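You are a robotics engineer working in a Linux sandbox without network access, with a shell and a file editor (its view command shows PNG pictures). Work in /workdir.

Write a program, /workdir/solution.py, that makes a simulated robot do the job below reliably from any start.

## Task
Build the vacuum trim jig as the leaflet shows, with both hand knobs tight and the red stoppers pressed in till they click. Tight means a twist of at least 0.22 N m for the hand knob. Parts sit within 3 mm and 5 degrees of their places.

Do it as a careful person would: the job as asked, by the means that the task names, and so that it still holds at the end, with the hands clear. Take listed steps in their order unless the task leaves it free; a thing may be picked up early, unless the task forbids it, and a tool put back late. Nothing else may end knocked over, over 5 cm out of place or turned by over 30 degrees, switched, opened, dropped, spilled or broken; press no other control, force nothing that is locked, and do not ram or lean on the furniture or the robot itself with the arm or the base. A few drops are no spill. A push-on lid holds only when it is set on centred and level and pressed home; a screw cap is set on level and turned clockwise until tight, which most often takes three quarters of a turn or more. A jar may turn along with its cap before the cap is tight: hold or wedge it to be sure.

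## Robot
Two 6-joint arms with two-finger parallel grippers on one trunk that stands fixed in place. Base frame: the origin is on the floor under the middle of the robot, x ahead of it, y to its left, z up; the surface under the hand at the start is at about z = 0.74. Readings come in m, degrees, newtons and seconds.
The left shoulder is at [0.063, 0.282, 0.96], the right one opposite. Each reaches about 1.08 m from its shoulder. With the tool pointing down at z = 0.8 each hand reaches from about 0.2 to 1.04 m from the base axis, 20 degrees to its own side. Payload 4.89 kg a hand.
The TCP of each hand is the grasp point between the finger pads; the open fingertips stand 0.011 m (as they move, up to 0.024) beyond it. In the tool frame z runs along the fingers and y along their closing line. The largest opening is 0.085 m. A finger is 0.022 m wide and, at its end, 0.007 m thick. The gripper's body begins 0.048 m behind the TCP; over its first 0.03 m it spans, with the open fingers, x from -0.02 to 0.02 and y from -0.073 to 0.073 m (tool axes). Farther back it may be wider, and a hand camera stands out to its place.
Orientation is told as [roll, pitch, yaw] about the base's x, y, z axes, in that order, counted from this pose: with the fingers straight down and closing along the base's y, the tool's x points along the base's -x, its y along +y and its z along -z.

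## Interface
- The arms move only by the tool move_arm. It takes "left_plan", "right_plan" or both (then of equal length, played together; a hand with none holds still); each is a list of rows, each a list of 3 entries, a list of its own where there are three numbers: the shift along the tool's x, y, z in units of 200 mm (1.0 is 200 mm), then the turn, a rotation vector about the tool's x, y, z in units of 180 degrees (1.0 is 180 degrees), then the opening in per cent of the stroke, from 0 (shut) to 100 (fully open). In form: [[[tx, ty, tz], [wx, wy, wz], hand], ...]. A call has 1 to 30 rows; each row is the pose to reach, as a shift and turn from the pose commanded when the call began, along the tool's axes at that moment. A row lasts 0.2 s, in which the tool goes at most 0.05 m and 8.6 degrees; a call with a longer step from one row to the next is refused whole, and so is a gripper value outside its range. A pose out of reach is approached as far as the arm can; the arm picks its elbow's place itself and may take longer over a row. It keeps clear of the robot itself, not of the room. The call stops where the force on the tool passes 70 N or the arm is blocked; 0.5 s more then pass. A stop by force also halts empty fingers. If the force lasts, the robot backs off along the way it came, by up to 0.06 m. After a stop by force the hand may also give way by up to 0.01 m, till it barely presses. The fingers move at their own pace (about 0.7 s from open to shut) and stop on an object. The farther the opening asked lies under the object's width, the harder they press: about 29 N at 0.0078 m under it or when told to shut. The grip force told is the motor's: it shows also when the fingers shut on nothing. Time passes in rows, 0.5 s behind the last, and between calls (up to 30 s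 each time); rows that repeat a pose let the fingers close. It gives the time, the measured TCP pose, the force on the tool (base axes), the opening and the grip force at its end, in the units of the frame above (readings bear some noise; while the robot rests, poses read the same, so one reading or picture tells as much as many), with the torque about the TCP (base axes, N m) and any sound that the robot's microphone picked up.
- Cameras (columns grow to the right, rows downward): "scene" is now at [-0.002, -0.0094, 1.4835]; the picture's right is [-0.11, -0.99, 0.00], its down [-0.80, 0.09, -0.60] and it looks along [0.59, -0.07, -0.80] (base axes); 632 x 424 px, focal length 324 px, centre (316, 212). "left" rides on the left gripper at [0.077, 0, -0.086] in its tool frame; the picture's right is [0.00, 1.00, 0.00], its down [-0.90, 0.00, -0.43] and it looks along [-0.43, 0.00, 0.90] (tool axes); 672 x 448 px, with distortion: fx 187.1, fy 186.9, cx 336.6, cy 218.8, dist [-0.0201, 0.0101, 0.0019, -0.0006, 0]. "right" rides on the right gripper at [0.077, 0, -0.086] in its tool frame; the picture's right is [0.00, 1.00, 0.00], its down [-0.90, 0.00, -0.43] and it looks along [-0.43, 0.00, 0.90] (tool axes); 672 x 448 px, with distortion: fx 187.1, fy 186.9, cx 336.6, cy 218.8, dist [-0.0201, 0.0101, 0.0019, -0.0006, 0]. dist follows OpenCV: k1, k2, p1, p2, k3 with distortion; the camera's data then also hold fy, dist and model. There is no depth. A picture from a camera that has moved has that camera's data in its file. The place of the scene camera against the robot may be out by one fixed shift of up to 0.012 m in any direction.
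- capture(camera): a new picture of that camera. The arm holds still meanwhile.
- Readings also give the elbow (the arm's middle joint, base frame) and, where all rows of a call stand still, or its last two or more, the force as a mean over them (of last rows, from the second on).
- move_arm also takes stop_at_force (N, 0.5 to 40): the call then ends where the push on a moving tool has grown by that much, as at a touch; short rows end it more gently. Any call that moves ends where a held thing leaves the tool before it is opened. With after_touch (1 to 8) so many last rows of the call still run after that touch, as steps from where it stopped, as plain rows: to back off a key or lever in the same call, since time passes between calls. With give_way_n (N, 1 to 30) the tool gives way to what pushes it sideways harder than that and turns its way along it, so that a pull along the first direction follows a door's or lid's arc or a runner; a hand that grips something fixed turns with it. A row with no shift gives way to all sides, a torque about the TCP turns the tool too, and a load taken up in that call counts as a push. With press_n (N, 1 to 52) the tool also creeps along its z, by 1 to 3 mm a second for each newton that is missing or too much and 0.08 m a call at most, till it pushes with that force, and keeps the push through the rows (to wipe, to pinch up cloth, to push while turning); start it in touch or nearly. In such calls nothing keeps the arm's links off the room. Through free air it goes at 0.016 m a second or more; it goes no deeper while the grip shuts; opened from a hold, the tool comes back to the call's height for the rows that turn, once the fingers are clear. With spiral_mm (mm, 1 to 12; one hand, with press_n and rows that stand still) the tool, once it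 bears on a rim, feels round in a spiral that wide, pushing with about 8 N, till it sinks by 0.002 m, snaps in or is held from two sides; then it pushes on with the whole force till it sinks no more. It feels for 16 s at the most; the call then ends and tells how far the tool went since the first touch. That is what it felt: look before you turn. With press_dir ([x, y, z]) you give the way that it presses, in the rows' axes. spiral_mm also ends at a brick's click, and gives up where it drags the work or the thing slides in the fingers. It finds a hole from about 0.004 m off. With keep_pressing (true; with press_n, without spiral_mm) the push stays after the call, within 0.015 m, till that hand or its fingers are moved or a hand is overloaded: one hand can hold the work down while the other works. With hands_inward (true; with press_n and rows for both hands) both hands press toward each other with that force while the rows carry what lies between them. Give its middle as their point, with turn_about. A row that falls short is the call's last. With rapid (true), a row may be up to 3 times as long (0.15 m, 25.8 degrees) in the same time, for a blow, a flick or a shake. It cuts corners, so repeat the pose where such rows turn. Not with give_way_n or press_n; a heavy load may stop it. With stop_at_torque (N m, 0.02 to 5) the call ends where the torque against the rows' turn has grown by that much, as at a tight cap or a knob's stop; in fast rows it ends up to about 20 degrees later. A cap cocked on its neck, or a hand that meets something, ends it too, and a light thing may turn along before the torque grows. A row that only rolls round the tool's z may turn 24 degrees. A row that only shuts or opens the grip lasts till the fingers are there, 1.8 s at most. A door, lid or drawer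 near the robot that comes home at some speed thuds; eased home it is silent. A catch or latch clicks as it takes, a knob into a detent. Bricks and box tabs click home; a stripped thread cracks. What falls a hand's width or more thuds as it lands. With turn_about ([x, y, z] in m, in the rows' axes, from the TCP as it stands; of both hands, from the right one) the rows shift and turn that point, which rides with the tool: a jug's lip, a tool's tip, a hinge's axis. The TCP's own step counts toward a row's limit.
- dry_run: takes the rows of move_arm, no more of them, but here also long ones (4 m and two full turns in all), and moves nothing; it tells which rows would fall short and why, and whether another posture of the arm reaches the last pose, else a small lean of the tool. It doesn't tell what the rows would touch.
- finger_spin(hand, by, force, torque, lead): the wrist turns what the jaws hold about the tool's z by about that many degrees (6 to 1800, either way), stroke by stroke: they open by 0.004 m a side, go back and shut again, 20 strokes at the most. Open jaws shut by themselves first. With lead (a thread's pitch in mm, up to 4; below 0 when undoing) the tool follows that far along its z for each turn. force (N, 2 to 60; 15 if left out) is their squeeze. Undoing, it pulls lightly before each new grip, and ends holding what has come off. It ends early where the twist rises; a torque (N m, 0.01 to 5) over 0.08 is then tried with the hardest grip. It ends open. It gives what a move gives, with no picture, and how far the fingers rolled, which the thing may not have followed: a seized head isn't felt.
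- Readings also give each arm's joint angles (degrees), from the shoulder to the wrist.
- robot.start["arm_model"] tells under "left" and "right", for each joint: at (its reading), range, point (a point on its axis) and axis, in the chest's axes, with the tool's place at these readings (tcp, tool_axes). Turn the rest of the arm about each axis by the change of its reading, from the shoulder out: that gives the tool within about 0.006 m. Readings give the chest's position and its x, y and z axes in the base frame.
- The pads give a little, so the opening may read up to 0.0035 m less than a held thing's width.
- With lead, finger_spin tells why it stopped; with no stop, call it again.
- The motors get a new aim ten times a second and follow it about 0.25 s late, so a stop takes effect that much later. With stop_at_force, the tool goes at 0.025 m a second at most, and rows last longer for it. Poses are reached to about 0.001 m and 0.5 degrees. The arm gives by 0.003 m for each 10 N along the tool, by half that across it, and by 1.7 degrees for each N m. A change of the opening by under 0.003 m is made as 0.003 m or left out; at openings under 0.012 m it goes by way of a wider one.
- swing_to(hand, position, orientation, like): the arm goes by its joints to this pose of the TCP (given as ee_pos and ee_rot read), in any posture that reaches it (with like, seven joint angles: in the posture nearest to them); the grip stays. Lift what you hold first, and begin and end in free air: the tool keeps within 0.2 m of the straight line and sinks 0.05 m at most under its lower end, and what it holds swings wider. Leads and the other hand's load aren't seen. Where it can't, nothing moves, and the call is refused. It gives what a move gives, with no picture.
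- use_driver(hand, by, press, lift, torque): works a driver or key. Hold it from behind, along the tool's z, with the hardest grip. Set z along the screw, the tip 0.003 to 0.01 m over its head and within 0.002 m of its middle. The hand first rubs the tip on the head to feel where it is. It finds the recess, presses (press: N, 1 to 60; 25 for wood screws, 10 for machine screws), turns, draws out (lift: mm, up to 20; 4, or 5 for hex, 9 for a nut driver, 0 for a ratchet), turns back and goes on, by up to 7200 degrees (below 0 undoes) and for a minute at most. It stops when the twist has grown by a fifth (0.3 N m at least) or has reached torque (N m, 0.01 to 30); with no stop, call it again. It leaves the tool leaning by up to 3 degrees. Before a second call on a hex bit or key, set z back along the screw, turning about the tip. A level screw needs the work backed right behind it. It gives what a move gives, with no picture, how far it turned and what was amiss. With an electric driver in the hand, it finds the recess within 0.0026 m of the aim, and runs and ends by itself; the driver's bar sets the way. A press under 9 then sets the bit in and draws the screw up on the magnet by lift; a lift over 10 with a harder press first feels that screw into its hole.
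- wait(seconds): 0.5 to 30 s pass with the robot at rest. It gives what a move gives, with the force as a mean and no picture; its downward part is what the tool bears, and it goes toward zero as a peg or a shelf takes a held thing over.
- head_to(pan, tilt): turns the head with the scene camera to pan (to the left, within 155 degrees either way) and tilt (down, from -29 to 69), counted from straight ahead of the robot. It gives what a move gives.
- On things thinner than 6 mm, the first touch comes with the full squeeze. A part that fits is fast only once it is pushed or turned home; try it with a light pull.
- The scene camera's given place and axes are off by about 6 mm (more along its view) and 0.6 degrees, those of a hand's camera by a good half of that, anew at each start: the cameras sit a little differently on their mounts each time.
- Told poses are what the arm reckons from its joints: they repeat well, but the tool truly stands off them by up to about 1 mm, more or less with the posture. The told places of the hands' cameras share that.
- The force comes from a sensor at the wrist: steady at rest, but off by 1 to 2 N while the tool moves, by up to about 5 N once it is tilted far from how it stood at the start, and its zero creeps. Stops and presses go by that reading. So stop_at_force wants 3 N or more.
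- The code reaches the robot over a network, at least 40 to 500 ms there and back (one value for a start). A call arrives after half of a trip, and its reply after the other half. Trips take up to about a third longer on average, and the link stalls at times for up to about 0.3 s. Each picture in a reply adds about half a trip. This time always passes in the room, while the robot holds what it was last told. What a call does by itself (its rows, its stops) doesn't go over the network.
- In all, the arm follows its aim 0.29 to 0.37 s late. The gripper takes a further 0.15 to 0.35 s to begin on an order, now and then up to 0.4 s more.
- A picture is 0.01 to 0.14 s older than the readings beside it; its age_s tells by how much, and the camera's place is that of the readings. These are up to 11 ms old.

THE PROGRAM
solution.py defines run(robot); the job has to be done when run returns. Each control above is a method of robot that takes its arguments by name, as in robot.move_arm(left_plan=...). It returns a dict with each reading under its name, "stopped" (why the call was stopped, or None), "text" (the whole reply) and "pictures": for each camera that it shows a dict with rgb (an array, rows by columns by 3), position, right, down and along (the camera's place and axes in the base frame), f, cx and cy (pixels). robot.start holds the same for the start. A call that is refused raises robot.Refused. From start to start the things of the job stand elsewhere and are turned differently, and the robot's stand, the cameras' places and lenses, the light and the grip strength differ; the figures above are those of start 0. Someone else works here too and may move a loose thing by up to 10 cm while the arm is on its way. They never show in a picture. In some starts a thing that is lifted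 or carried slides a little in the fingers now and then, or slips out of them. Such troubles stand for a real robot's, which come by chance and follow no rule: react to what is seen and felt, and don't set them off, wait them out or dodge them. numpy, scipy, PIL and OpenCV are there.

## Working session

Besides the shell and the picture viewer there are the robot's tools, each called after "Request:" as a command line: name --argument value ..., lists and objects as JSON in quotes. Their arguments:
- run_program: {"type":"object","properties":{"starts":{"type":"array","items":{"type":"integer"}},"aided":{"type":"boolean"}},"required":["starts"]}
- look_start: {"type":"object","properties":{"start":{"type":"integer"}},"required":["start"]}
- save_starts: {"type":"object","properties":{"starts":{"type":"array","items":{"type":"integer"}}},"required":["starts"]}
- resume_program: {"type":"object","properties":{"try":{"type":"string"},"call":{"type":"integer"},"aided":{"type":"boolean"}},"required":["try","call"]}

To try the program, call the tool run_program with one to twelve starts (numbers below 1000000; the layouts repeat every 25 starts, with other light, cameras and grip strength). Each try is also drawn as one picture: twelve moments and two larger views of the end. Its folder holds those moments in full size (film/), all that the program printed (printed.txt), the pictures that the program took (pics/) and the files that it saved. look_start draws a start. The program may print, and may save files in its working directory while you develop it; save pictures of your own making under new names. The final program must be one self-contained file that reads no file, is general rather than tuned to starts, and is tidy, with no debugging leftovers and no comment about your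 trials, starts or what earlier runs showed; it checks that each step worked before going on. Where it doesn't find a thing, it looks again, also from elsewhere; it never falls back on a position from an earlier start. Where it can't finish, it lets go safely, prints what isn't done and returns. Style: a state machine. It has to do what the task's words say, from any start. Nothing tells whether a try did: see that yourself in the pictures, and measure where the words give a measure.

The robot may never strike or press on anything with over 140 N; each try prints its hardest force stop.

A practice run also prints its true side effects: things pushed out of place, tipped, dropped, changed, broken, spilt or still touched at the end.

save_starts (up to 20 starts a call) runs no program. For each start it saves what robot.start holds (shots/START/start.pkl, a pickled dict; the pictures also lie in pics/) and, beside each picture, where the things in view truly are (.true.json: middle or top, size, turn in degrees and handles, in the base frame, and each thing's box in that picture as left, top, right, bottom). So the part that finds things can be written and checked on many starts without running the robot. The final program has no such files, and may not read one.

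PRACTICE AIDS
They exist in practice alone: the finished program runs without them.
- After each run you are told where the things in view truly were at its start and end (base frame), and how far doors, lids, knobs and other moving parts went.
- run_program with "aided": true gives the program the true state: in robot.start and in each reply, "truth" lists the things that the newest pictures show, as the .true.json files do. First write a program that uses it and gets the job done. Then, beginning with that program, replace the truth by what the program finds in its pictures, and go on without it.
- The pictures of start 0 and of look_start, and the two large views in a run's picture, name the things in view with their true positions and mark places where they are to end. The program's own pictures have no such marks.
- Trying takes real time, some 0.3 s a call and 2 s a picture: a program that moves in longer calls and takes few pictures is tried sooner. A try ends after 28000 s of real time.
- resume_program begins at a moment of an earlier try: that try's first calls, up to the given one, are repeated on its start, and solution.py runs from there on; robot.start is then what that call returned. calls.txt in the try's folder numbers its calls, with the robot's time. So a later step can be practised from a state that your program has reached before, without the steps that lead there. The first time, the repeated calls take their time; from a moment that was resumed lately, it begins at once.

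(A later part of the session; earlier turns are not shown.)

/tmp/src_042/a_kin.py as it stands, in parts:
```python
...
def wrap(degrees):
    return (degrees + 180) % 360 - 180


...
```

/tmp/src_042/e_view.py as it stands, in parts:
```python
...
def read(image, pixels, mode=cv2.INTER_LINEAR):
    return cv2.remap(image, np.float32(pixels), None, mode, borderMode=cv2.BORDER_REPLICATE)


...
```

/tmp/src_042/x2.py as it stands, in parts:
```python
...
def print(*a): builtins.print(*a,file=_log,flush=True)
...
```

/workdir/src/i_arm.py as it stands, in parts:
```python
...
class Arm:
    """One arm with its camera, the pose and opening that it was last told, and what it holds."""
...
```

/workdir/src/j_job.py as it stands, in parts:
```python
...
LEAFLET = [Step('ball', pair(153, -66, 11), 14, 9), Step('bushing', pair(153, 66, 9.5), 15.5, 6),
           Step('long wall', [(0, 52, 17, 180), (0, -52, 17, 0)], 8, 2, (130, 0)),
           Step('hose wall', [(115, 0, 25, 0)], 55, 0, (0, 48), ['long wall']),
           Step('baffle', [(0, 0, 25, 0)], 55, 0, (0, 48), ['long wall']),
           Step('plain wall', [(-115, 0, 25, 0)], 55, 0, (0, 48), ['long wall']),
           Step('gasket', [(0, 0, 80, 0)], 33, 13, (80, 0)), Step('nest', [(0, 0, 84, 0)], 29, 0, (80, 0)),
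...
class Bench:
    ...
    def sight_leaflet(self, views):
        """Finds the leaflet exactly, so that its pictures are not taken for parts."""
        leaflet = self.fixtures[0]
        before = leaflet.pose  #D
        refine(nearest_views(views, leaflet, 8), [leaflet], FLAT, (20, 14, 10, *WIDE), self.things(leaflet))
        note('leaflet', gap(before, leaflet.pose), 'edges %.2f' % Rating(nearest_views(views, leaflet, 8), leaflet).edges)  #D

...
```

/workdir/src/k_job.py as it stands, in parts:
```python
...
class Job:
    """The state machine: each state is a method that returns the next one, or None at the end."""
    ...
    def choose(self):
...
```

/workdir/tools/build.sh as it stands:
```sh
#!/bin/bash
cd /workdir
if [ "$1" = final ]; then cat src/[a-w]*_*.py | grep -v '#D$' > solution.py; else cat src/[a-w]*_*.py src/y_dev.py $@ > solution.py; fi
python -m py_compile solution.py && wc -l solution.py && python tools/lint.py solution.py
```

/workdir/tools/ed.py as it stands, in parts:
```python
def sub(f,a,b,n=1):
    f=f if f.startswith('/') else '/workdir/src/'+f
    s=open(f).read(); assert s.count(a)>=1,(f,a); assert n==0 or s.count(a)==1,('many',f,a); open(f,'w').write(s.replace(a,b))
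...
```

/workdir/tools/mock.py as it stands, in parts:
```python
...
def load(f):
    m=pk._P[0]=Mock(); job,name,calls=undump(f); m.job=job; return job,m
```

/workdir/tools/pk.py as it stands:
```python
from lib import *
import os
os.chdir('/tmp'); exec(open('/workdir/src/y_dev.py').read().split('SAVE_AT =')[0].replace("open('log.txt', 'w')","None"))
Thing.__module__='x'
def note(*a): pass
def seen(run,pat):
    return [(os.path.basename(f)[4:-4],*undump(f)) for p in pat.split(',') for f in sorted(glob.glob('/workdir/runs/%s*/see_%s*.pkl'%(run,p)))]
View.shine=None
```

```bash
cd /workdir; sed -n 268,336p src/k_job.py; cat src/y_dev.py; grep -n "wrap" src/[a-w]*_*.py tools/*.py | head -20
```

```text
        """Draws a part that the fingers can't get round into the open, with the shut fingertips on its top."""
        bench, part = self.bench, self.part
        self.setback(f'the hand finds no way to take the {part.kind}', 2)
        movable = [thing for thing in bench.loose if thing.kind != 'rack']
        way = drag_transfer(part, self.arms, self.obstacles(part), movable, bench.region(0.45, -0.225, 0.2))
        if way and np.isfinite(way.cost):
            arm, shift = way.arm, (way.end - way.start)[:3, 3]
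            note('DRAG', part.kind, arm.hand, shift * 1e3, 'cost %.1f' % way.cost)  #D
            self.take_over(arm)
            arm.opening = 0
            self.go(shifted(way.start @ way.grasp, 0.012 * UP))
            if arm.lower(0.03, (0.002, 1), 4):
                rows = paced([arm.aim, shifted(arm.aim, shift)], (0.01, 1))
                arm.play(rows, press_n=7, press_dir=(-arm.aim[2, :3]).tolist())
                part.pose = way.end
            arm.move(shifted(arm.aim, 0.045 * UP))
        bench.lose(part)
        return self.choose

    def widest_opening(self, tool, width):
        """The widest opening round a part that keeps the fingers clear of its neighbours."""
        for space in np.arange(WIDEST_GAP, LEAST_GAP, -0.001):
            if hand_room(self.arm, *hand_hull(width, width + 2 * space), tool[None], self.obstacles(self.part))[0] > 0.002:
                return width + 2 * space
        return width + 2 * LEAST_GAP

    def hover(self, way):
        """Brings the open hand over the part; gives the view from there."""
        self.take_over(way.arm)
        self.arm.opening = self.widest_opening(self.part.pose @ way.grasp, way.grasps.width)
        self.go(backed_off(self.part.pose @ way.grasp, 0.045))
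        return self.arm.look()

    def take_hold(self, way):
        """Lowers the hand round the part and shuts it; tells whether the fingers have the part between them."""
        arm, tool = self.arm, self.part.pose @ way.grasp
        if not arm.feel([backed_off(tool, 0.03), tool], SLOW, 6):
            arm.play([0])
            note('gripped %.1f for %.1f' % (arm.width * 1e3, way.grasps.width * 1e3), arm.reading[arm.hand + '_grip_force'])  #D
            if max(way.grasps.width - way.grasps.leeway, 0.004) < arm.width < way.grasps.width + 0.0025:
                return True
        arm.shunned.append(tool)
        return False

    def fetch(self):
        part, way, arm, others = self.part, self.transfer, self.transfer.arm, self.bench.things(self.part)
        view = self.hover(way).discounting(others)
        before = part.pose  #D
        refine([view], [part], NUDGED, NEAR, others)
        rating = Rating([view], part, others)
        note('fetch', part.kind, 'moved %.1f %.1f' % (gap(before, part.pose)[0] * 1e3, gap(before, part.pose)[1]), 'edges %.2f colour %.2f len %.0f' % (rating.edges, rating.colour, rating.length))  #D
        keep('fetch', [view], self.bench.things())  #D
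        if rating.length > 10 and rating.edges < (FAINT if part.kind in SMALL else IN_SIGHT) - 0.05 * self.doubts:
            self.doubts += 1
            self.setback(f'the {part.kind} is not where it was')
            self.bench.lose(part)
            return self.choose
        if self.take_hold(way):
            miss = (inverse(arm.tool) @ part.pose @ way.grasp)[:3, 3] * (1, 0, 1)
            arm.load, arm.hold, self.grip = part, pose(miss) @ inverse(way.grasp), arm.width
            self.shelf = way.end if self.seat is None else None
            return self.set_aside if self.seat is None else self.carry
        self.snags[part] += 1
        self.setback(f'the fingers did not get hold of the {part.kind}')
        self.let_go()
        self.bench.hints.append(part.middle)
        return self.choose

    def check_hold(self, view):


# ---------------------------------------------------------------- development harness
import builtins, pickle, time, glob, os, traceback, resource
np.set_printoptions(precision=2, suppress=True, linewidth=200)
_log = open('log.txt', 'w'); _t0 = time.time(); builtins.print('   0.0 began', time.ctime(), file=_log); _P = [None]
def note(*a):
    builtins.print('%6.1f' % (_P[0].clock if _P[0] else 0), *a, file=_log, flush=True)
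_KNOWN = ('clock', 'left_', 'right_', 'chest', 'head pan', 'truth')
def extra(r):
    return ' / '.join(l for l in r['text'].split('\n') if l.strip() and not l.startswith(_KNOWN) and 'joints allow' not in l and l != r['stopped'])[:400]
class Proxy:
    def __init__(s, robot):
        s.r = robot; s.start = robot.start; s.Refused = robot.Refused; s.calls = 0; s.clock = robot.start['clock']; s.truth = robot.start.get('truth'); s.pics = 0
    def __getattr__(s, name):
        f = getattr(s.r, name)
        def call(**k):
            s.calls += 1; r = f(**k); s.clock = r.get('clock', s.clock); s.truth = r.get('truth') or s.truth
            return r
        return call
class _Pickler(pickle.Pickler):
    def persistent_id(s, o):
        if isinstance(o, type) and globals().get(o.__name__) is o and o.__module__ == Thing.__module__: return ('class', o.__name__)
        if isinstance(o, Shape): return ('shape', [k for k in SHAPES if SHAPES[k] is o][0])
        if isinstance(o, Proxy): return ('robot', 0)
        if isinstance(o, np.ndarray) and o.dtype == np.float32 and o.shape[:2] == (448, 672): return ('none', 0)
class _Unpickler(pickle.Unpickler):
    def persistent_load(s, p):
        return globals()[p[1]] if p[0] == 'class' else SHAPES[p[1]] if p[0] == 'shape' else _P[0] if p[0] == 'robot' else None
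def dump(o, f):
    with open(f, 'wb') as h: _Pickler(h).dump(o)
def undump(f):
    import gc
    o = _Unpickler(open(f, 'rb')).load()
    for v in gc.get_objects():
        if isinstance(v, View) and v.__dict__.get('smooth', 0) is None: del v.__dict__['smooth']
    return o
def checkpoint(job, state):
    p = _P[0]; note('== %s call %d real %.0f cpu %.0f mem %.0f' % (state.__name__, p.calls, time.time() - _t0, time.process_time(), resource.getrusage(0).ru_maxrss / 1e3), getattr(job.part, 'kind', ''))
    if p.clock > 2900 and not job.failure: job.failure = 'dev cutoff'
    if state.__name__ in SAVE_AT: dump((job, state.__name__, p.calls), 'state_%04d_%.1f.pkl' % (p.calls, p.clock))
def keep(tag, views, things):
    p = _P[0]; dump((views, things), 'see_%04d_%s.pkl' % (p.calls, tag))
SAVE_AT = ('choose', 'carry', 'recover')
def run(robot):
    p = _P[0] = Proxy(robot)
    try:
        if p.clock > 0:
            start = os.getcwd().split('_start')[-1]
            note('resume', os.getcwd(), p.clock); f = min(sorted(glob.glob('/workdir/runs/*_start%s/state_*.pkl' % start))[::-1], key=lambda f: abs(float(f[:-4].split('_')[-1]) - p.clock))
            job, name, p.calls = undump(f); note('resumed', f)
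            if abs(float(f[:-4].split('_')[-1]) - p.clock) > 1:
                for a in job.arms: a.reading = p.start; a.aim = a.tool
            if 'patch' in globals(): name = patch(job) or name
            job.run(getattr(job, name))
        else:
            job = Job(p)
            job.run(job.find_base)
    except Exception:
        note(traceback.format_exc()); print(traceback.format_exc()[-700:])
src/a_kin.py:85:def wrap(degrees):
tools/cal0.py:38:        print(s,h,mode,len(vs),'base',(T[:3,3]-B[:3,3])*1e3,'%.2f'%wrap(yaw_of(T)-yaw_of(B)),'mount',D[:3,3]*1e3,np.degrees(rotvec(D[:3,:3])),'rms %.3f t %.1f'%(rms,time.time()-t))
tools/calall.py:13:        print(s,h,len(vs),'base',(T[:3,3]-B[:3,3])*1e3,'%.2f'%wrap(yaw_of(T)-yaw_of(B)),'mount',D[:3,3]*1e3,np.degrees(rotvec(D[:3,:3])),'rms %.3f'%rms)
tools/lib.py:61:            if best is None or np.linalg.norm(e)<best[0]: best=(np.linalg.norm(e),wrap(yaw_of(th.pose)-t['yaw']),angle_between(th.pose[:3,2],UP)-t['tilt'])
tools/t_big.py:16:                yawerr=e[1] if th.kind in('rack','long wall','nest','hose wall') else wrap(2*e[1])/2
tools/t_fall.py:18:        out+=' | %s %s t%.0f/%.0f y%.0f e%.2f c%.2f'%(th.kind,np.round((th.middle-t['centre'])*1e3),angle_between(th.pose[:3,2],UP),t['tilt'],wrap(yaw_of(th.pose)-t['yaw']),r.edges,r.colour)
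```

```bash
cd /workdir; cat src/j_job.py
```

```text
# ---------------------------------------------------------------- the leaflet

class Step:
    """A step of the leaflet: a kind of part and its seats on the base (x, y, z in mm, and yaw).

    The part meets its guides when it is entry mm over its seat, and may be let go up to drop mm over it.
    It meets them at the points that lie span from its middle, and its hosts are the parts that guide it.
    """

    def __init__(self, kind, seats, entry, drop=0, span=(0, 0), hosts=()):
        self.kind, self.entry, self.drop, self.hosts = kind, entry * MM, drop * MM, hosts
        self.seats = [flat_pose(x * MM, y * MM, z * MM, yaw) for x, y, z, yaw in seats]
        self.guides = np.outer((-MM, MM), (*span, 0))


def pair(x, y, z):
    return [(-x, y, z, 0), (x, y, z, 0)]


LEAFLET = [Step('ball', pair(153, -66, 11), 14, 9), Step('bushing', pair(153, 66, 9.5), 15.5, 6),
           Step('long wall', [(0, 52, 17, 180), (0, -52, 17, 0)], 8, 2, (130, 0)),
           Step('hose wall', [(115, 0, 25, 0)], 55, 0, (0, 48), ['long wall']),
           Step('baffle', [(0, 0, 25, 0)], 55, 0, (0, 48), ['long wall']),
           Step('plain wall', [(-115, 0, 25, 0)], 55, 0, (0, 48), ['long wall']),
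           Step('gasket', [(0, 0, 80, 0)], 33, 13, (80, 0)), Step('nest', [(0, 0, 84, 0)], 29, 0, (80, 0)),
           Step('ring', pair(80, 0, 96), 17, 12), Step('knob', pair(80, 0, 106), 7),
           Step('dowel', pair(28, 0, 96), 16, 7, hosts=['nest']), Step('stopper', pair(62, -32, 87), 9, 3, hosts=['nest']),
           Step('crown', [(0, 0, 112, 0)], 18, 0, (28, 0), ['dowel'])]
PITCH, TIGHT = 0.00125, 0.31    # the studs' thread, and the twist in N m that a knob is given


# ---------------------------------------------------------------- what is where

IN_HAND = spread((0.002, 0.0003, 0.002), (0.7, 5, 0.5))
IN_SEAT = spread((0.001, 0.001, 0.0003), (0.2, 0.2, 0.5))
ON_STUDS = spread((0.0015, 0.0015, 0.0002), (0.01, 0.01, 0.7))
PUT_DOWN = spread((0.005, 0.005, 0.0005), (0.3, 0.3, 4))
SEEN_ANEW = spread((0.005, 0.005, 0.0005), (0.06, 0.06, 2))
IN_SIGHT, FAINT = 0.42, 0.24    # the least share of its edges that a close view shows of a thing, and of a small dull one


class Bench:
    """The jig as far as it is built, and all else that lies on the bench."""

    def __init__(self, base, scene):
        self.base, self.built, self.loose = base, [base], []
        self.open_seats = [(step, seat) for step in LEAFLET for seat in step.seats]
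        self.seats = {}         # for each built part: its pose on the base as the leaflet has it
        self.last = {}          # for each kind: how the part lay that was lost last
        self.hints = []         # spots that want a close look
        self.doubted = []       # lost parts that may yet stand where they were
        self.refuted = []       # parts that were not found again where they had been seen
        self.put_down = None    # a part that has not been looked at since it left the hand
        self.cramped = set()    # parts that no grasp was found for
        self.set_frame(scene)

    def set_frame(self, scene):
        """The bench's frame lies under the base, with its front towards the robot."""
        self.frame = self.base.pose @ flat_pose(0, 0, 0, 180 * (self.base.pose[0, 1] < 0))
        self.fixtures = [find_leaflet(scene, self.frame)]

    def sight_leaflet(self, views):
        """Finds the leaflet exactly, so that its pictures are not taken for parts."""
        leaflet = self.fixtures[0]
        before = leaflet.pose  #D
        refine(nearest_views(views, leaflet, 8), [leaflet], FLAT, (20, 14, 10, *WIDE), self.things(leaflet))
        note('leaflet', gap(before, leaflet.pose), 'edges %.2f' % Rating(nearest_views(views, leaflet, 8), leaflet).edges)  #D

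    def things(self, but=None):
        return [thing for thing in self.built + self.fixtures + self.loose if thing is not but]

    def obstacles(self, but=None):
        """What the hands keep clear of; the backdrop gives way as far as a part lies within it, or needs more room.

        A knob's bar counts as reaching down to the nest, since the hands come from above.
        """
        depth = max([apply(inverse(self.frame), thing.corners)[:, 1].max() for thing in self.loose if thing is but], default=0)
        depth = np.clip(depth - 0.2, 0, 0.07) + 0.03 * (but in self.cramped)
        bars = [Thing('knob', shifted(thing.pose, -0.014 * UP)) for thing in self.built if thing.kind == 'knob']
        return self.things(but) + bars + self.doubted + [Thing('backdrop', self.frame @ pose((0, depth, 0)))]

    def step_for(self, part):
        return next((step for step, _ in self.open_seats if step.kind == part.kind), None)

    def foreseen(self, part):
        """The parts that are to be built in before a part's turn comes, as they will stand then."""
        earlier = takewhile(lambda entry: entry[0].kind != part.kind, self.open_seats)
        return [Thing(step.kind, self.base.pose @ seat) for step, seat in earlier]

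    def region(self, half, front, back):
        return Region(self.frame, (-half, half), (front, back))

    def round_about(self, point, half):
        """The part of the bench's working area that lies round a point."""
        x, y, _ = apply(inverse(self.frame), point)
        return Region(self.frame, np.clip((x - half, x + half), -0.54, 0.54), np.clip((y - half, y + half), -0.285, 0.235))

    def missing(self):
        wanted = Counter(['rack'] + [step.kind for step, _ in self.open_seats])
        return list((wanted - Counter(thing.kind for thing in self.loose)).elements())

    def lose(self, part, surely=False):
        """Takes a part to lie at an unknown place near the one where it was last."""
        note('LOST', part.kind)  #D
        self.loose.remove(part)
        if not surely:
            self.doubted.append(part)
            self.refuted.append(part)
        self.last[part.kind] = part.pose
        self.hints.append(part.middle)

    def recognise(self, views, region, close):
        """Drops the things that have left a region, and adds the missing ones that lie there."""
        self.regain_jig(views, region)
        for thing in [thing for thing in self.loose if region.holds(thing.middle)]:
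            others = self.things(thing)
            if has_gone(views, thing, others):
                self.lose(thing)
            elif thing is self.put_down:
                was = thing.pose  #D
                refine(views, [thing], PUT_DOWN, WIDE, others)
                thing.pose = way_round(views, thing, [thing.kind], {thing.kind: thing.pose}, others)[1].pose
                note('put down', thing.kind, gap(was, thing.pose), 'edges %.2f' % Rating(views, thing, others).edges)  #D
        self.doubted, self.put_down = [], None
        before = len(self.loose)  #D
        wanted = views, self.missing(), self.things(), region.widened(0.06)
        large = find_fallen(*wanted, self.last) if close else find_large(*wanted)
        if len(self.fixtures) == 1:
            self.fixtures += [Thing('rest', shifted(thing.pose, -0.014 * UP)) for thing in large if thing.kind == 'gasket']
        self.loose += large
        small = [kind for kind in self.missing() if kind in SMALL]
        self.loose += find_small(views, small, self.things(), region, self.refuted)
        for t in self.loose[before:]: note('found', t.kind, apply(inverse(self.frame), t.middle) * 1e3, 'tilt %.0f' % angle_between(t.pose[:3, 2], UP))  #D
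        self.hints = self.hints if self.missing() else []
        note('missing', self.missing())  #D
        keep('survey', views, self.things())  #D

    def move_jig(self, T):
        """Takes the base to stand at a new pose, with all that is built on it."""
        change = flat_pose(*T[:2, 3], TABLE, yaw_of(T)) @ inverse(self.base.pose)
        for thing in self.built:
            thing.pose = change @ thing.pose

    def regain_jig(self, views, region):
        """Finds the jig anew, by its topmost flat part, if the views show that it has been moved."""
        top = [thing for thing in self.built if thing.kind in ('base', 'gasket', 'nest')][-1]
        probe = Thing(top.kind, top.pose)
        if has_gone(views, probe, self.things(top)):
            foot = top.pose[2, 3] - TABLE
            level = foot + {'base': 0.025, 'gasket': 0.004, 'nest': 0.012}[top.kind]
            found = [thing for rating, thing in find_flat(views, [top.kind], pose(foot * UP), level, region.widened(0.15), 2, [])
                     if rating.borne_out and gap(thing.pose, top.pose)[1] < 90]
            probe = found[0] if found else top
            note('JIG MOVED', gap(probe.pose, top.pose))  #D
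        self.move_jig(probe.pose @ inverse(top.pose) @ self.base.pose)

    def jig_in(self, view):
        """The length of the jig's edges that a view should show, and the share of them that it does show."""
        ratings = [Rating([view], thing, self.things(thing)) for thing in self.built if thing.kind not in SMALL]
        length = sum(rating.length for rating in ratings)
        return length, sum(rating.length * rating.edges for rating in ratings) / max(length, 1)

    def sight_jig(self, view):
        """Follows the jig; gives the base's pose as this view shows it, which takes in the arm's own error here."""
        group, before = [Thing(thing.kind, thing.pose) for thing in self.built], self.base.pose
        refine([view], group, SEEN_ANEW, WIDE, self.fixtures + self.loose)
        self.move_jig(group[0].pose)
        length, share = self.jig_in(view)
        D = inverse(before) @ group[0].pose; note('base seen', D[:3, 3] * 1e3, np.degrees(rotvec(D[:3, :3])), 'length %.0f edges %.2f' % (length, share))  #D
        if length > 100 and share < 0.35:
            self.move_jig(before)
            raise Upset('the jig is not where it was')
        return group[0].pose

    def sight_studs(self, views):
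        """Finds by the tips of the studs how the base lies under the nest, which hides it and has play on it."""
        nest = next(thing for thing in self.built if thing.kind == 'nest')
        level = flat_pose(*nest.pose[:2, 3], TABLE + self.seats[nest][2, 3], yaw_of(nest.pose))
        for view in views:
            seen = fitted([view], 'nest', level, SEEN_ANEW, WIDE, self.things(nest))
            view.tool = level @ inverse(seen.pose) @ view.tool
        tips = fitted(views, 'tips', level @ inverse(self.seats[nest]), ON_STUDS, NEAR, self.things(self.base))
        self.move_jig(tips.pose)
        nest.pose = level
        E = inverse(self.base.pose) @ level; note('STUDS', E[:3, 3] * 1e3, '%.2f' % yaw_of(E), 'views %d length %.0f edges %.2f' % (len(views), Rating(views, tips).length, Rating(views, tips).edges))  #D
        keep('studs', views, [tips, nest])  #D

    def sight_seat(self, view, step, seat):
        """The pose that a part is to take, going by the base and by the parts that guide it."""
        seen = self.sight_jig(view)
        jig = flat_pose(*seen[:3, 3], yaw_of(seen))
        goal = flat_pose(*apply(seen, seat[:3, 3]), yaw_of(seen @ seat))
        planned, actual = [], []
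        for host in self.built:
            if host.kind in step.hosts:
                meant = jig @ self.seats[host]
                found = Thing(host.kind, seen @ inverse(self.base.pose) @ host.pose)
                refine([view], [found], IN_SEAT, NEAR, self.things(host), found.pose[:3, :3])
                guide = np.clip(apply(inverse(meant), goal[:3, 3] + step.entry * UP),
                                host.shape.corners.min(0), host.shape.corners.max(0))
                planned.append(apply(meant, guide)[:2])
                actual.append(apply(found.pose, guide)[:2])
                note('  host', host.kind, (actual[-1] - planned[-1]) @ jig[:2, :2] * 1e3, 'edges %.2f' % Rating([view], found, self.things(host)).edges)  #D
        if planned:
            lines = [complex(*(points[-1] - points[0])) for points in (actual, planned)]
            goal = twisted(goal, np.r_[np.mean(actual, 0) - np.mean(planned, 0), 0, 0, 0,
                                       np.angle(lines[0] * lines[1].conjugate())], goal[:3, 3])
        return goal

    def fallen_into_seat(self, views):
        """A lost part that the views show in a seat that is to be filled next, and that seat; or None."""
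        step, things = self.open_seats[0][0], self.things()
        if step.kind in self.missing() and step.kind != 'knob':
            views = [view.discounting(things) for view in views]
            for seat in [seat for mine, seat in self.open_seats if mine is step]:
                part = fitted(views, step.kind, self.base.pose @ seat, IN_SEAT, NEAR, things)
                rating = Rating(views, part, things)
                if rating.edges > IN_SIGHT and rating.length > 25:
                    return part, seat

    def build_in(self, part, seat, meant):
        self.loose.remove(part)
        self.built.append(part)
        self.seats[part], self.refuted = meant, []
        self.open_seats = [entry for entry in self.open_seats if entry[1] is not seat]


def set_on(kind, T, goal):
    """The pose at a goal that a part at a pose takes with the least turn."""
    if kind in ROUND + ('knob',):
        if kind in TWO_ENDED and T[2, 2] < 0:
            goal = goal @ pose(2 * SHAPES[kind].middle, turn('x', 180))
        return pose(goal[:3, 3], aligning(T[:3, 2], goal[:3, 2]) @ T[:3, :3])
    return min(symmetric(kind, goal), key=lambda S: gap(S, T)[1])


def held_pose(view, part, others):
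    """The pose of a part between the pads: as it was, unless the view clearly shows that it has slid or swung.

    One view does not tell how far off a small part is, so that is taken to slide up or down, and hardly sideways.
    """
    axes, swing = view.tool[:3, :3], min(0.006 / part.shape.radius, 0.2)
    clear, errors, sideways = IN_SIGHT, IN_HAND, (-0.01, -0.005, 0, 0.005, 0.01)
    if part.kind in SMALL:
        down = unit(axes[2, 1] * axes[:, 1] - UP)
        view, axes = view.discounting(others), np.c_[np.cross(axes[:, 1], down), axes[:, 1], down]
        clear, errors, sideways = 0.6, IN_HAND * (0.45, 1, 1, 1, 1, 1), [0]
    shown = Rating([view], part, others).length

    def attempt(slide, reaches):
        x, z, pitch = slide
        trial = Thing(part.kind, twisted(part.pose, np.r_[axes @ (x, 0, z), pitch * axes[:, 1]], apply(view.tool, (0, 0, 0.012))))
        refine([view], [trial], errors, reaches, others, axes)
        (distance, angle), rating = gap(trial.pose, part.pose), Rating([view], trial, others)
        return rating.edges * ramp(rating.length, 0, 0.8 * shown + 1) - 5 * distance - angle / 400, trial.pose

    worth, T = attempt((0, 0, 0), NEAR)
    note('held %.2f' % worth)  #D
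    if worth > clear:
        return T
    slides = product(sideways, (-0.004, 0, 0.004, 0.009), np.arange(-3, 4) * swing)
    best, T = max((attempt(slide, (5, 3, 1.8, 1.4)) for slide in slides), key=lambda entry: entry[0])
    note('SLID? %.2f -> %.2f' % (worth, best), gap(T, part.pose))  #D
    return T if best > max(clear, worth + 0.12) else part.pose
```

```bash
cd /workdir; cat src/i_arm.py; cat tools/mock.py
```

```text
# ---------------------------------------------------------------- moving an arm

STROKE = 0.085
BRISK, GENTLE, LADEN, SLOW, CREEP = (0.08, 18), (0.05, 12), (0.03, 10), (0.005, 2), (0.0015, 1)    # m and degrees a row


class Upset(Exception):
    """Something has happened that the running state can't go on from."""


def between(A, B, share):
    return pose(A[:3, 3] + share * (B[:3, 3] - A[:3, 3]), A[:3, :3] @ from_rotvec(share * rotvec(A[:3, :3].T @ B[:3, :3])))


def paced(path, pace):
    """Rows along a path that start and end gently."""
    effort = np.r_[0, np.cumsum([max(np.divide(gap(a, b), pace)) for a, b in pairwise(path)])]
    shares = np.linspace(0, 1, int(1.5 * effort[-1]) + 2)[1:-1]
    marks = np.interp(shares ** 2 * (3 - 2 * shares) * effort[-1], effort, np.arange(len(path)))
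    return [between(path[int(mark)], path[int(mark) + 1], mark % 1) for mark in marks] + [path[-1]]


class Arm:
    """One arm with its camera, the pose and opening that it was last told, and what it holds."""

    def __init__(self, robot, hand):
        self.robot, self.hand, self.reading = robot, hand, robot.start
        self.kinematics, self.camera = Kinematics(hand, robot.start), Camera()
        self.aim, self.opening = self.tool, STROKE
        self.load = self.hold = None
        self.shunned = []    # poses at which a grasp has failed
        self.headroom = 0    # kept over all known things, against what may lie on them unseen
        self.home = self.kinematics.tool(np.array([95 * self.kinematics.side, 0.3, TABLE + 0.31, 0, 0, 0]))

    @property
    def tool(self):
        turned = Rotation.from_euler('xyz', self.reading[self.hand + '_ee_rot'], degrees=True)
        return pose(self.reading[self.hand + '_ee_pos'], turned.as_matrix() @ FINGERS_DOWN)

    @property
    def width(self):
        return self.reading[self.hand + '_width']

    @property
    def force(self):
        return np.array(self.reading[self.hand + '_ft_force'])

    @property
    def torque(self):
        return np.array(self.reading[self.hand + '_torque'])

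    def play(self, steps, **options):
        """Goes through poses and openings, one a row; tells whether the touch or twist that was asked for came."""
        for first in range(0, len(steps), 30):
            goal, rows = self.aim, []
            for step in steps[first:first + 30]:
                goal, self.opening = (step, self.opening) if np.ndim(step) else (goal, float(np.clip(step, 0, STROKE)))
                change = inverse(self.aim) @ goal
                rows.append([(change[:3, 3] / 0.2).tolist(), (rotvec(change[:3, :3]) / np.pi).tolist(),
                             100 * self.opening / STROKE])
            self.reading = self.robot.move_arm(**{self.hand + '_plan': rows}, **options)
            stopped = self.reading['stopped']
            drifted = 'rapid' in options and max(np.divide(gap(self.tool, goal), (0.001, 0.6))) > 1
            replaced = stopped or 'press_n' in options or 'out of reach' in self.reading['text']
            self.aim = self.tool if drifted or replaced else goal
            note('   play', self.hand[0], len(rows), options, 'off', (self.tool - goal)[:3, 3] * 1e3, 'F', self.force, 'w %.1f' % (self.width * 1e3), (self.reading['stopped'] or '').replace('the force on the tool changed by as much as was asked', 'FORCE').split('; the commanded')[0], extra(self.reading))  #D
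            if self.load:
                self.load.pose = self.tool @ self.hold
            if stopped and 'asked' not in stopped:
                raise Upset(stopped)
            if stopped:
                return True
        return False

    def move(self, goal, pace=GENTLE):
        """Goes straight to a pose through free air."""
        self.play(paced([self.aim, goal], pace), rapid=True)

    def feel(self, path, pace, force):
        """Goes evenly along a path; tells whether it met something."""
        rows = []
        for start, end in pairwise([self.aim, *path]):
            count = int(max(np.divide(gap(start, end), pace))) + 1
            rows += [between(start, end, (k + 1) / count) for k in range(count)]
        return self.play(rows, stop_at_force=force)

    def settle(self, goal, points):
        """Goes to a pose so closely that these points of the load stand right over their places.

        The arm makes no step under a millimetre, so it comes up to the pose again and again till it lands well.
        """
        points, middle = apply(self.hold, points), apply(self.hold, np.mean(points, 0))
        self.move(goal)
        for count in range(1, 14):
            miss = np.linalg.norm((apply(goal, points) - apply(self.tool, points))[:, :2], axis=1).max()
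            note('   settle %d %.2f' % (count, miss * 1e3))  #D
            if miss < (0.3 + 0.025 * count) * MM:
                return
            error = np.r_[(apply(goal, middle) - apply(self.tool, middle))[:2], 0, 0, 0,
                          rotvec(goal[:3, :3] @ self.tool[:3, :3].T)[2]]
            aim = twisted(self.aim, error / min(count, 3), apply(self.tool, middle))
            away = twisted(aim, spread((0.002, 0.002, 0.003), (0, 0, 1.2)), aim[:3, 3])
            self.play([away, away, aim])

    def lower(self, way, pace, force):
        return self.feel([shifted(self.aim, -way * UP)], pace, force)

    def look(self):
        view = View(self.robot.capture(camera=self.hand)['pictures'][self.hand], self.camera, self.width)
        if self.load:
            self.load.pose = view.tool @ self.hold
        return view

    def room(self, tools, obstacles):
        """The room that hand and load have to spare at each of the tool's poses."""
        width, tools = round(self.width, 3), pose(-self.headroom * UP) @ tools
        room = hand_room(self, *hand_hull(*sorted((width, width if self.load else round(self.opening, 3)))), tools, obstacles)
        return np.minimum(room, clearance(self.load.shape.hull, tools @ self.hold, obstacles).min(0)) if self.load else room

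    def open_wide(self, obstacles):
        """Has the hand open with its next move, so that the fingers leave the view free, if there is room for that."""
        if hand_room(self, *hand_hull(round(self.width, 3), STROKE), self.tool[None], obstacles)[0] > 0.005:
            self.opening = STROKE

    def within_reach(self, stances):
        """The poses of stances, each drawn in or pushed out as far as the arm needs to take it."""
        shifts = np.outer(sorted(np.arange(-150, 151) * 0.002, key=abs), (0, 1, 0, 0, 0, 0))
        first = (self.kinematics.slack(stances[:, None] + shifts) >= -0.002).argmax(1)
        return np.array([self.kinematics.tool(stance) for stance in stances + shifts[first]])

    def sunk(self, stances, ends, obstacles):
        """A way brought down close over what lies under it, so that a load which slips has not far to fall."""
        step, count = np.array([0, 0, 0.008, 0, 0, 0]), np.arange(len(stances))
        spare, free = np.full(len(stances), -0.013 - 0.15 * self.load.shape.radius), np.ones(len(stances), bool)
        for depth in range(40):
            if free.any():
                free[free] = self.room(self.within_reach(stances[free] - depth * step), obstacles) > 0.0065
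                spare += step[2] * free
        spare[[0, -1]] = np.minimum(spare[[0, -1]], stances[[0, -1], 2] - ends)
        spare = (spare + 0.012 * np.maximum(np.abs(count - count[:, None]) - 2, 0)).min(1)
        return stances - np.outer(np.maximum(spare, 0), step / step[2])

    def route(self, goal, obstacles):
        """The legs of a way to a pose: up, across and down, as low as clears the obstacles."""
        start, end = (self.kinematics.stance(T) for T in (self.aim, goal))
        shares = np.linspace(0, 1, int(max(gap(self.aim, goal)[0] / 0.015, np.abs(end - start).max() / 6)) + 3)[:, None]
        line = np.array([self.kinematics.tool(stance) for stance in start + shares * (end - start)])
        line[:, :3, 3] = self.aim[:3, 3] + shares * (goal[:3, 3] - self.aim[:3, 3])
        line = self.kinematics.stance(line)
        hang = max(self.tool[2, 3] - self.load.corners[:, 2].min(), 0.024) if self.load else 0.024
        ways = []
        lowest = max(TABLE + 0.07 + hang, (max if self.headroom else min)(start[2], end[2]))
        for height in lowest + np.arange(0, 0.24, 0.015):
            raised = line.copy()
            raised[:, 2] = np.maximum(line[:, 2], height)
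            across = self.within_reach(raised)
            ways.append((min(self.room(across, obstacles).min(), 0.007) - 0.002 * height, raised, across))
            if ways[-1][0] >= 0.007 - 0.002 * height:
                break
        _, raised, across = max(ways, key=lambda way: way[0])
        if self.load:
            raised = self.sunk(raised, (start[2], end[2]), obstacles)
            across = self.within_reach(raised)
        up, down = (self.within_reach(np.linspace(a, b, 12)) for a, b in ((start, raised[0]), (raised[-1], end)))
        note('  route %.3f room %.1f' % (raised[:, 2].max(), 1e3 * self.room(across, obstacles).min()), end)  #D
        return [self.aim, *up[1:]], across, [*down[:-1], goal]

    def travel(self, goal, obstacles):
        """Goes to a pose over the obstacles; where unseen things may lie about, it feels its way down."""
        *legs, down = self.route(goal, obstacles)
        wary, calls = self.headroom and down[0][2, 3] > goal[2, 3] + 0.001, [[]]
        for leg in legs + ([] if wary else [down]):
            rows = paced(leg, LADEN if self.load else BRISK) if max(gap(leg[0], leg[-1])) > 1e-4 else []
            if len(calls[-1]) + len(rows) > 30:
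                calls.append([])
            calls[-1] += rows
        for rows in calls:
            self.play(rows, rapid=True)
        if wary and self.feel(down[1:], (0.04, 8), 12):
            raise Upset('the hand has met something')

    def viewpoint(self, point, height, slant, obstacles, spins=range(-150, 151, 30), earlier=()):
        """Cost and pose of the best view of a point, slant degrees off the fingers' line, unlike the earlier views."""
        way = point - self.kinematics.shoulder
        pan = np.degrees(np.arctan2(way[1], way[0])) + 9 * self.kinematics.side
        tools, costs = [], []
        for lean, spin, rise in product((-24, -12, 0, 12, 24, 36), spins, (0, 0.03, 0.07, 0.15)):
            R = turn('z', pan) @ turn('y', -lean) @ turn('z', spin) @ FINGERS_DOWN
            sight, offset = R @ turn('y', -slant)[:, 2], R @ CAMERA_MOUNT[:3, 3]
            eye = point + sight * (height + rise + offset[2] - point[2]) / sight[2]
            tools.append(pose(eye - offset, R))
            alike = max((ramp(angle_between(eye - point, view.eye - point), 45, 0) for view in earlier), default=0)
            costs.append(abs(lean) / 40 + rise / 0.05 + 3 * alike + 2 * ramp(sight[2], -0.8, -0.5))
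        tools, stances = np.array(tools), self.kinematics.stance(np.array(tools))
        costs = np.array(costs) + np.abs(stances[:, 5] - self.kinematics.stance(self.aim)[5]) / 400
        around = point + np.r_[np.eye(3), -np.eye(3)[:2]] * 0.008
        others = [thing for thing in obstacles if not thing.touches(point, 0.002)]
        usable = np.flatnonzero(self.kinematics.slack(stances) > 0)
        usable = usable[self.room(tools[usable], obstacles) > 0.006]
        hidden = [hidden_by(others, around, (tools[k] @ CAMERA_MOUNT)[:3, 3]).mean() for k in usable]
        return min(zip(costs[usable] + 6 * np.array(hidden), tools[usable]), key=lambda way: way[0], default=(np.inf, None))
from pk import *
import pk, lib
class Mock:
    """Follows the rows exactly; the fingers stop at self.stop_at."""
    Refused=KeyError
    def __init__(s): s.stop_at=0.042; s.job=None; s.n=0
    def move_arm(s,**k):
        hand='left' if 'left_plan' in k else 'right'; arm=[a for a in s.job.arms if a.hand==hand][0]
        rows=k[hand+'_plan']; assert len(rows)<=30; last=np.eye(4); lim=3 if k.get('rapid') else 1
        for t,w,o in rows:
            T=pose(np.array(t)*0.2,from_rotvec(np.array(w)*np.pi)); d,a=gap(last,T); assert d<=0.05*lim and a<=8.6*lim,(d,a); last=T
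        T=arm.aim@T; r=dict(arm.reading); r[hand+'_ee_pos']=T[:3,3]; r[hand+'_ee_rot']=Rotation.from_matrix(T[:3,:3]@FINGERS_DOWN.T).as_euler('xyz',degrees=True)
        r[hand+'_width']=max(o*STROKE/100,s.stop_at if o==0 else 0); r['stopped']=None; r['text']='heard: snap'; s.n+=1
        return r
lib.extra=lambda r: ""
def load(f):
    m=pk._P[0]=Mock(); job,name,calls=undump(f); m.job=job; return job,m
```

```bash
cd /workdir; sed -n 80,92p src/a_kin.py; head -20 tools/lib.py; cat tools/pk.py; cat tools/ed.py; ls runs/042_start110 | grep -E "state_03[01]|see_03[012]" 
```

```text
def yaw_of(T):
    return np.degrees(np.arctan2(T[1, 0], T[0, 0]))


def wrap(degrees):
    return (degrees + 180) % 360 - 180


def gap(A, B):
    """Distance (m) and angle (degrees) between two poses."""
    return (np.linalg.norm(A[:3, 3] - B[:3, 3]),
            np.degrees(np.linalg.norm(rotvec(A[:3, :3].T @ B[:3, :3]))))
import sys,glob,pickle,time
sys.path.insert(0,'/workdir/tools')
for _f in sorted(glob.glob('/workdir/src/[a-w]*_*.py')): exec(compile(open(_f).read(),_f,'exec'))
from data import load
def note(*a): pass
np.set_printoptions(precision=2,suppress=True,linewidth=170)
def draw(view,things,scale=2,crop=None,colour=(0,255,0),mask=False,occl=True):
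    im=view.rgb.copy()
    if mask: im[view.open==0]=im[view.open==0]//2+np.array([0,0,100],np.uint8)
    x0,y0,x1,y1=crop or (0,0,im.shape[1],im.shape[0])
    im=cv2.warpAffine(im,np.array([[scale,0,(0.5-x0)*scale-0.5],[0,scale,(0.5-y0)*scale-0.5]],float),(int((x1-x0)*scale),int((y1-y0)*scale)),flags=cv2.INTER_CUBIC)
    for i,(shape,T) in enumerate([(t.shape,t.pose) for t in things]):
        p,a,l=(q[0] for q in shape.outline(apply(inverse(T),view.eye)[None]))
        P=apply(T,p[l>0])
        if occl: P=P[~hidden_by(things[:i]+things[i+1:],P,view.eye)]
        uv=view.project(P); uv=uv[view.shows(uv)]
        for u in (uv+0.5-(x0,y0))*scale-0.5: cv2.circle(im,(int(round(u[0])),int(round(u[1]))),0 if scale<3 else 1,colour,-1)
    return im
def sheet(ims,cols,f='/workdir/view/a.png'):
    h=max(i.shape[0] for i in ims); w=max(i.shape[1] for i in ims)
from lib import *
import os
os.chdir('/tmp'); exec(open('/workdir/src/y_dev.py').read().split('SAVE_AT =')[0].replace("open('log.txt', 'w')","None"))
Thing.__module__='x'
def note(*a): pass
def seen(run,pat):
    return [(os.path.basename(f)[4:-4],*undump(f)) for p in pat.split(',') for f in sorted(glob.glob('/workdir/runs/%s*/see_%s*.pkl'%(run,p)))]
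View.shine=None
def sub(f,a,b,n=1):
    f=f if f.startswith('/') else '/workdir/src/'+f
    s=open(f).read(); assert s.count(a)>=1,(f,a); assert n==0 or s.count(a)==1,('many',f,a); open(f,'w').write(s.replace(a,b))
def between(f,a,b,new):
    f='/workdir/src/'+f; s=open(f).read(); i=s.index(a); j=len(s) if b is None else s.index(b,i); open(f,'w').write(s[:i]+new+s[j:])
see_0305_hold.pkl
see_0307_hold.pkl
see_0309_seated.pkl
see_0314_inspect.pkl
see_0316_fetch.pkl
see_0320_hold.pkl
state_0309_597.7.pkl
state_0318_621.2.pkl
```

```bash
cd /workdir/tools; export OMP_NUM_THREADS=1 OPENBLAS_NUM_THREADS=1
cat > /tmp/p.py <<'E'
from ed import *
sub('a_kin.py','''def wrap(degrees):
    return (degrees + 180) % 360 - 180


''','')
s=open('/workdir/src/a_kin.py').read()
open('/workdir/src/a_kin.py','w').write('''"""Builds the vacuum trim jig of the leaflet from the parts that lie on the bench.

The parts are found, and followed into their seats, by fitting their outlines to the hand cameras' pictures.
The job itself is the state machine Job at the end of this file; LEAFLET lists its steps.
"""
'''+s)
open('/workdir/src/k_job.py','a').write('''

def run(robot):
    job = Job(robot)
    job.run(job.find_base)
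''')
sub('/workdir/tools/lib.py','def note(*a): pass','def note(*a): pass\ndef wrap(d): return (d+180)%360-180')
E
PYTHONPATH=.:$PYTHONPATH python /tmp/p.py; cd ..; tail -12 src/k_job.py; tools/build.sh final; tools/build.sh; cat tools/lint.py
cd tools; cat > /tmp/p.py <<'E'
from mock import *
import mock
def note(*a): print(*a)
lib.note=note
lib.keep=lambda *a:None
job,m=load('/workdir/runs/042_start110/state_0309_597.7.pkl')
print([t.kind for t in job.bench.built],[t.kind for t in job.bench.loose])
vs=seen('042_start110','0309')[0][1]
print(len(vs))
v=vs[0]
lib.Arm.look=lambda s: copy(v)
nxt=job.choose(); print(nxt.__name__)
t=time.time(); print(nxt().__name__, time.time()-t)
sv=seen('042_start110','*survey')
print([s[0] for s in sv])
t=time.time(); job.bench.sight_leaflet(sv[0][1]); print(time.time()-t)
E
PYTHONPATH=.:$PYTHONPATH python /tmp/p.py
```

```text
        arm.move(backed_off(arm.aim, 0.04), SLOW)
        self.shelf = None
        return self.set_aside if arm.load else self.choose if self.scans or self.failure else self.find_base

    def finish(self):
        if self.arm:
            self.go(self.arm.home)


def run(robot):
    job = Job(robot)
    job.run(job.find_base)
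2826 solution.py
undefined {}
unused ['_', '__init__']
2941 solution.py
undefined {}
unused ['_', '__getattr__', '__init__', 'gloss', 'persistent_id', 'persistent_load', 'pics']
import ast,sys,builtins
src=open(sys.argv[1]).read(); tree=ast.parse(src)
defs=set(dir(builtins)); loads={}; attrs_load=set(); attrs_def=set()
for n in ast.walk(tree):
    if isinstance(n,(ast.FunctionDef,ast.ClassDef)): defs.add(n.name); attrs_def.add(n.name)
    elif isinstance(n,ast.Name):
        if isinstance(n.ctx,ast.Load): loads.setdefault(n.id,n.lineno)
        else: defs.add(n.id)
    elif isinstance(n,ast.arg): defs.add(n.arg)
    elif isinstance(n,ast.alias): defs.add((n.asname or n.name).split('.')[0])
    elif isinstance(n,ast.ExceptHandler) and n.name: defs.add(n.name)
    elif isinstance(n,ast.Attribute):
        (attrs_load if isinstance(n.ctx,ast.Load) else attrs_def).add(n.attr)
print('undefined',{k:v for k,v in loads.items() if k not in defs})
print('unused',sorted(d for d in (defs|attrs_def)-set(dir(builtins)) if d not in loads and d not in attrs_load))
   0.0 began Sat Dec 26 22:37:07 2026
['base', 'ball', 'ball', 'bushing', 'bushing', 'long wall', 'long wall', 'hose wall', 'baffle', 'plain wall', 'gasket', 'nest'] ['rack', 'crown', 'knob', 'ring', 'ring', 'stopper', 'stopper', 'knob', 'dowel', 'dowel']
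1
find_studs
  route 0.902 room 7.0 [50.31  0.82  0.89  0.   -0.   56.51]
   play r 3 {'rapid': True} off [ 0. -0.  0.] F [0.7 0.1 0. ] w 57.0  
  route 0.893 room 7.0 [41.43  0.69  0.89  0.   -0.   57.51]
   play r 3 {'rapid': True} off [ 0. -0.  0.] F [0.7 0.1 0. ] w 57.0  
base seen [-0.04  0.02 -0.3 ] [0.01 0.02 0.01] length 736 edges 0.77
STUDS [-0.13 -0.59 84.  ] 0.20 views 2 length 33 edges 0.60
inspect 1.034165620803833
['0066_survey', '0202_survey', '0216_survey', '0230_survey', '0290_survey', '0553_survey', '0679_survey', '0733_survey', '0741_survey', '0749_survey', '0761_survey', '0768_survey', '0777_survey', '0825_survey', '0834_survey', '0841_survey', '0847_survey', '0855_survey', '0863_survey', '0869_survey', '0877_survey', '0883_survey', '0889_survey', '0897_survey', '0908_survey', '0964_survey', '0970_survey', '0977_survey', '0985_survey', '0991_survey', '1003_survey', '1050_survey', '1058_survey', '1065_survey', '1073_survey', '1079_survey', '1085_survey', '1093_survey', '1099_survey', '1105_survey', '1117_survey', '1129_survey', '1185_survey']
leaflet (np.float64(0.00868950346197472), np.float64(1.7441169980565512)) edges 0.65
0.13336849212646484
```

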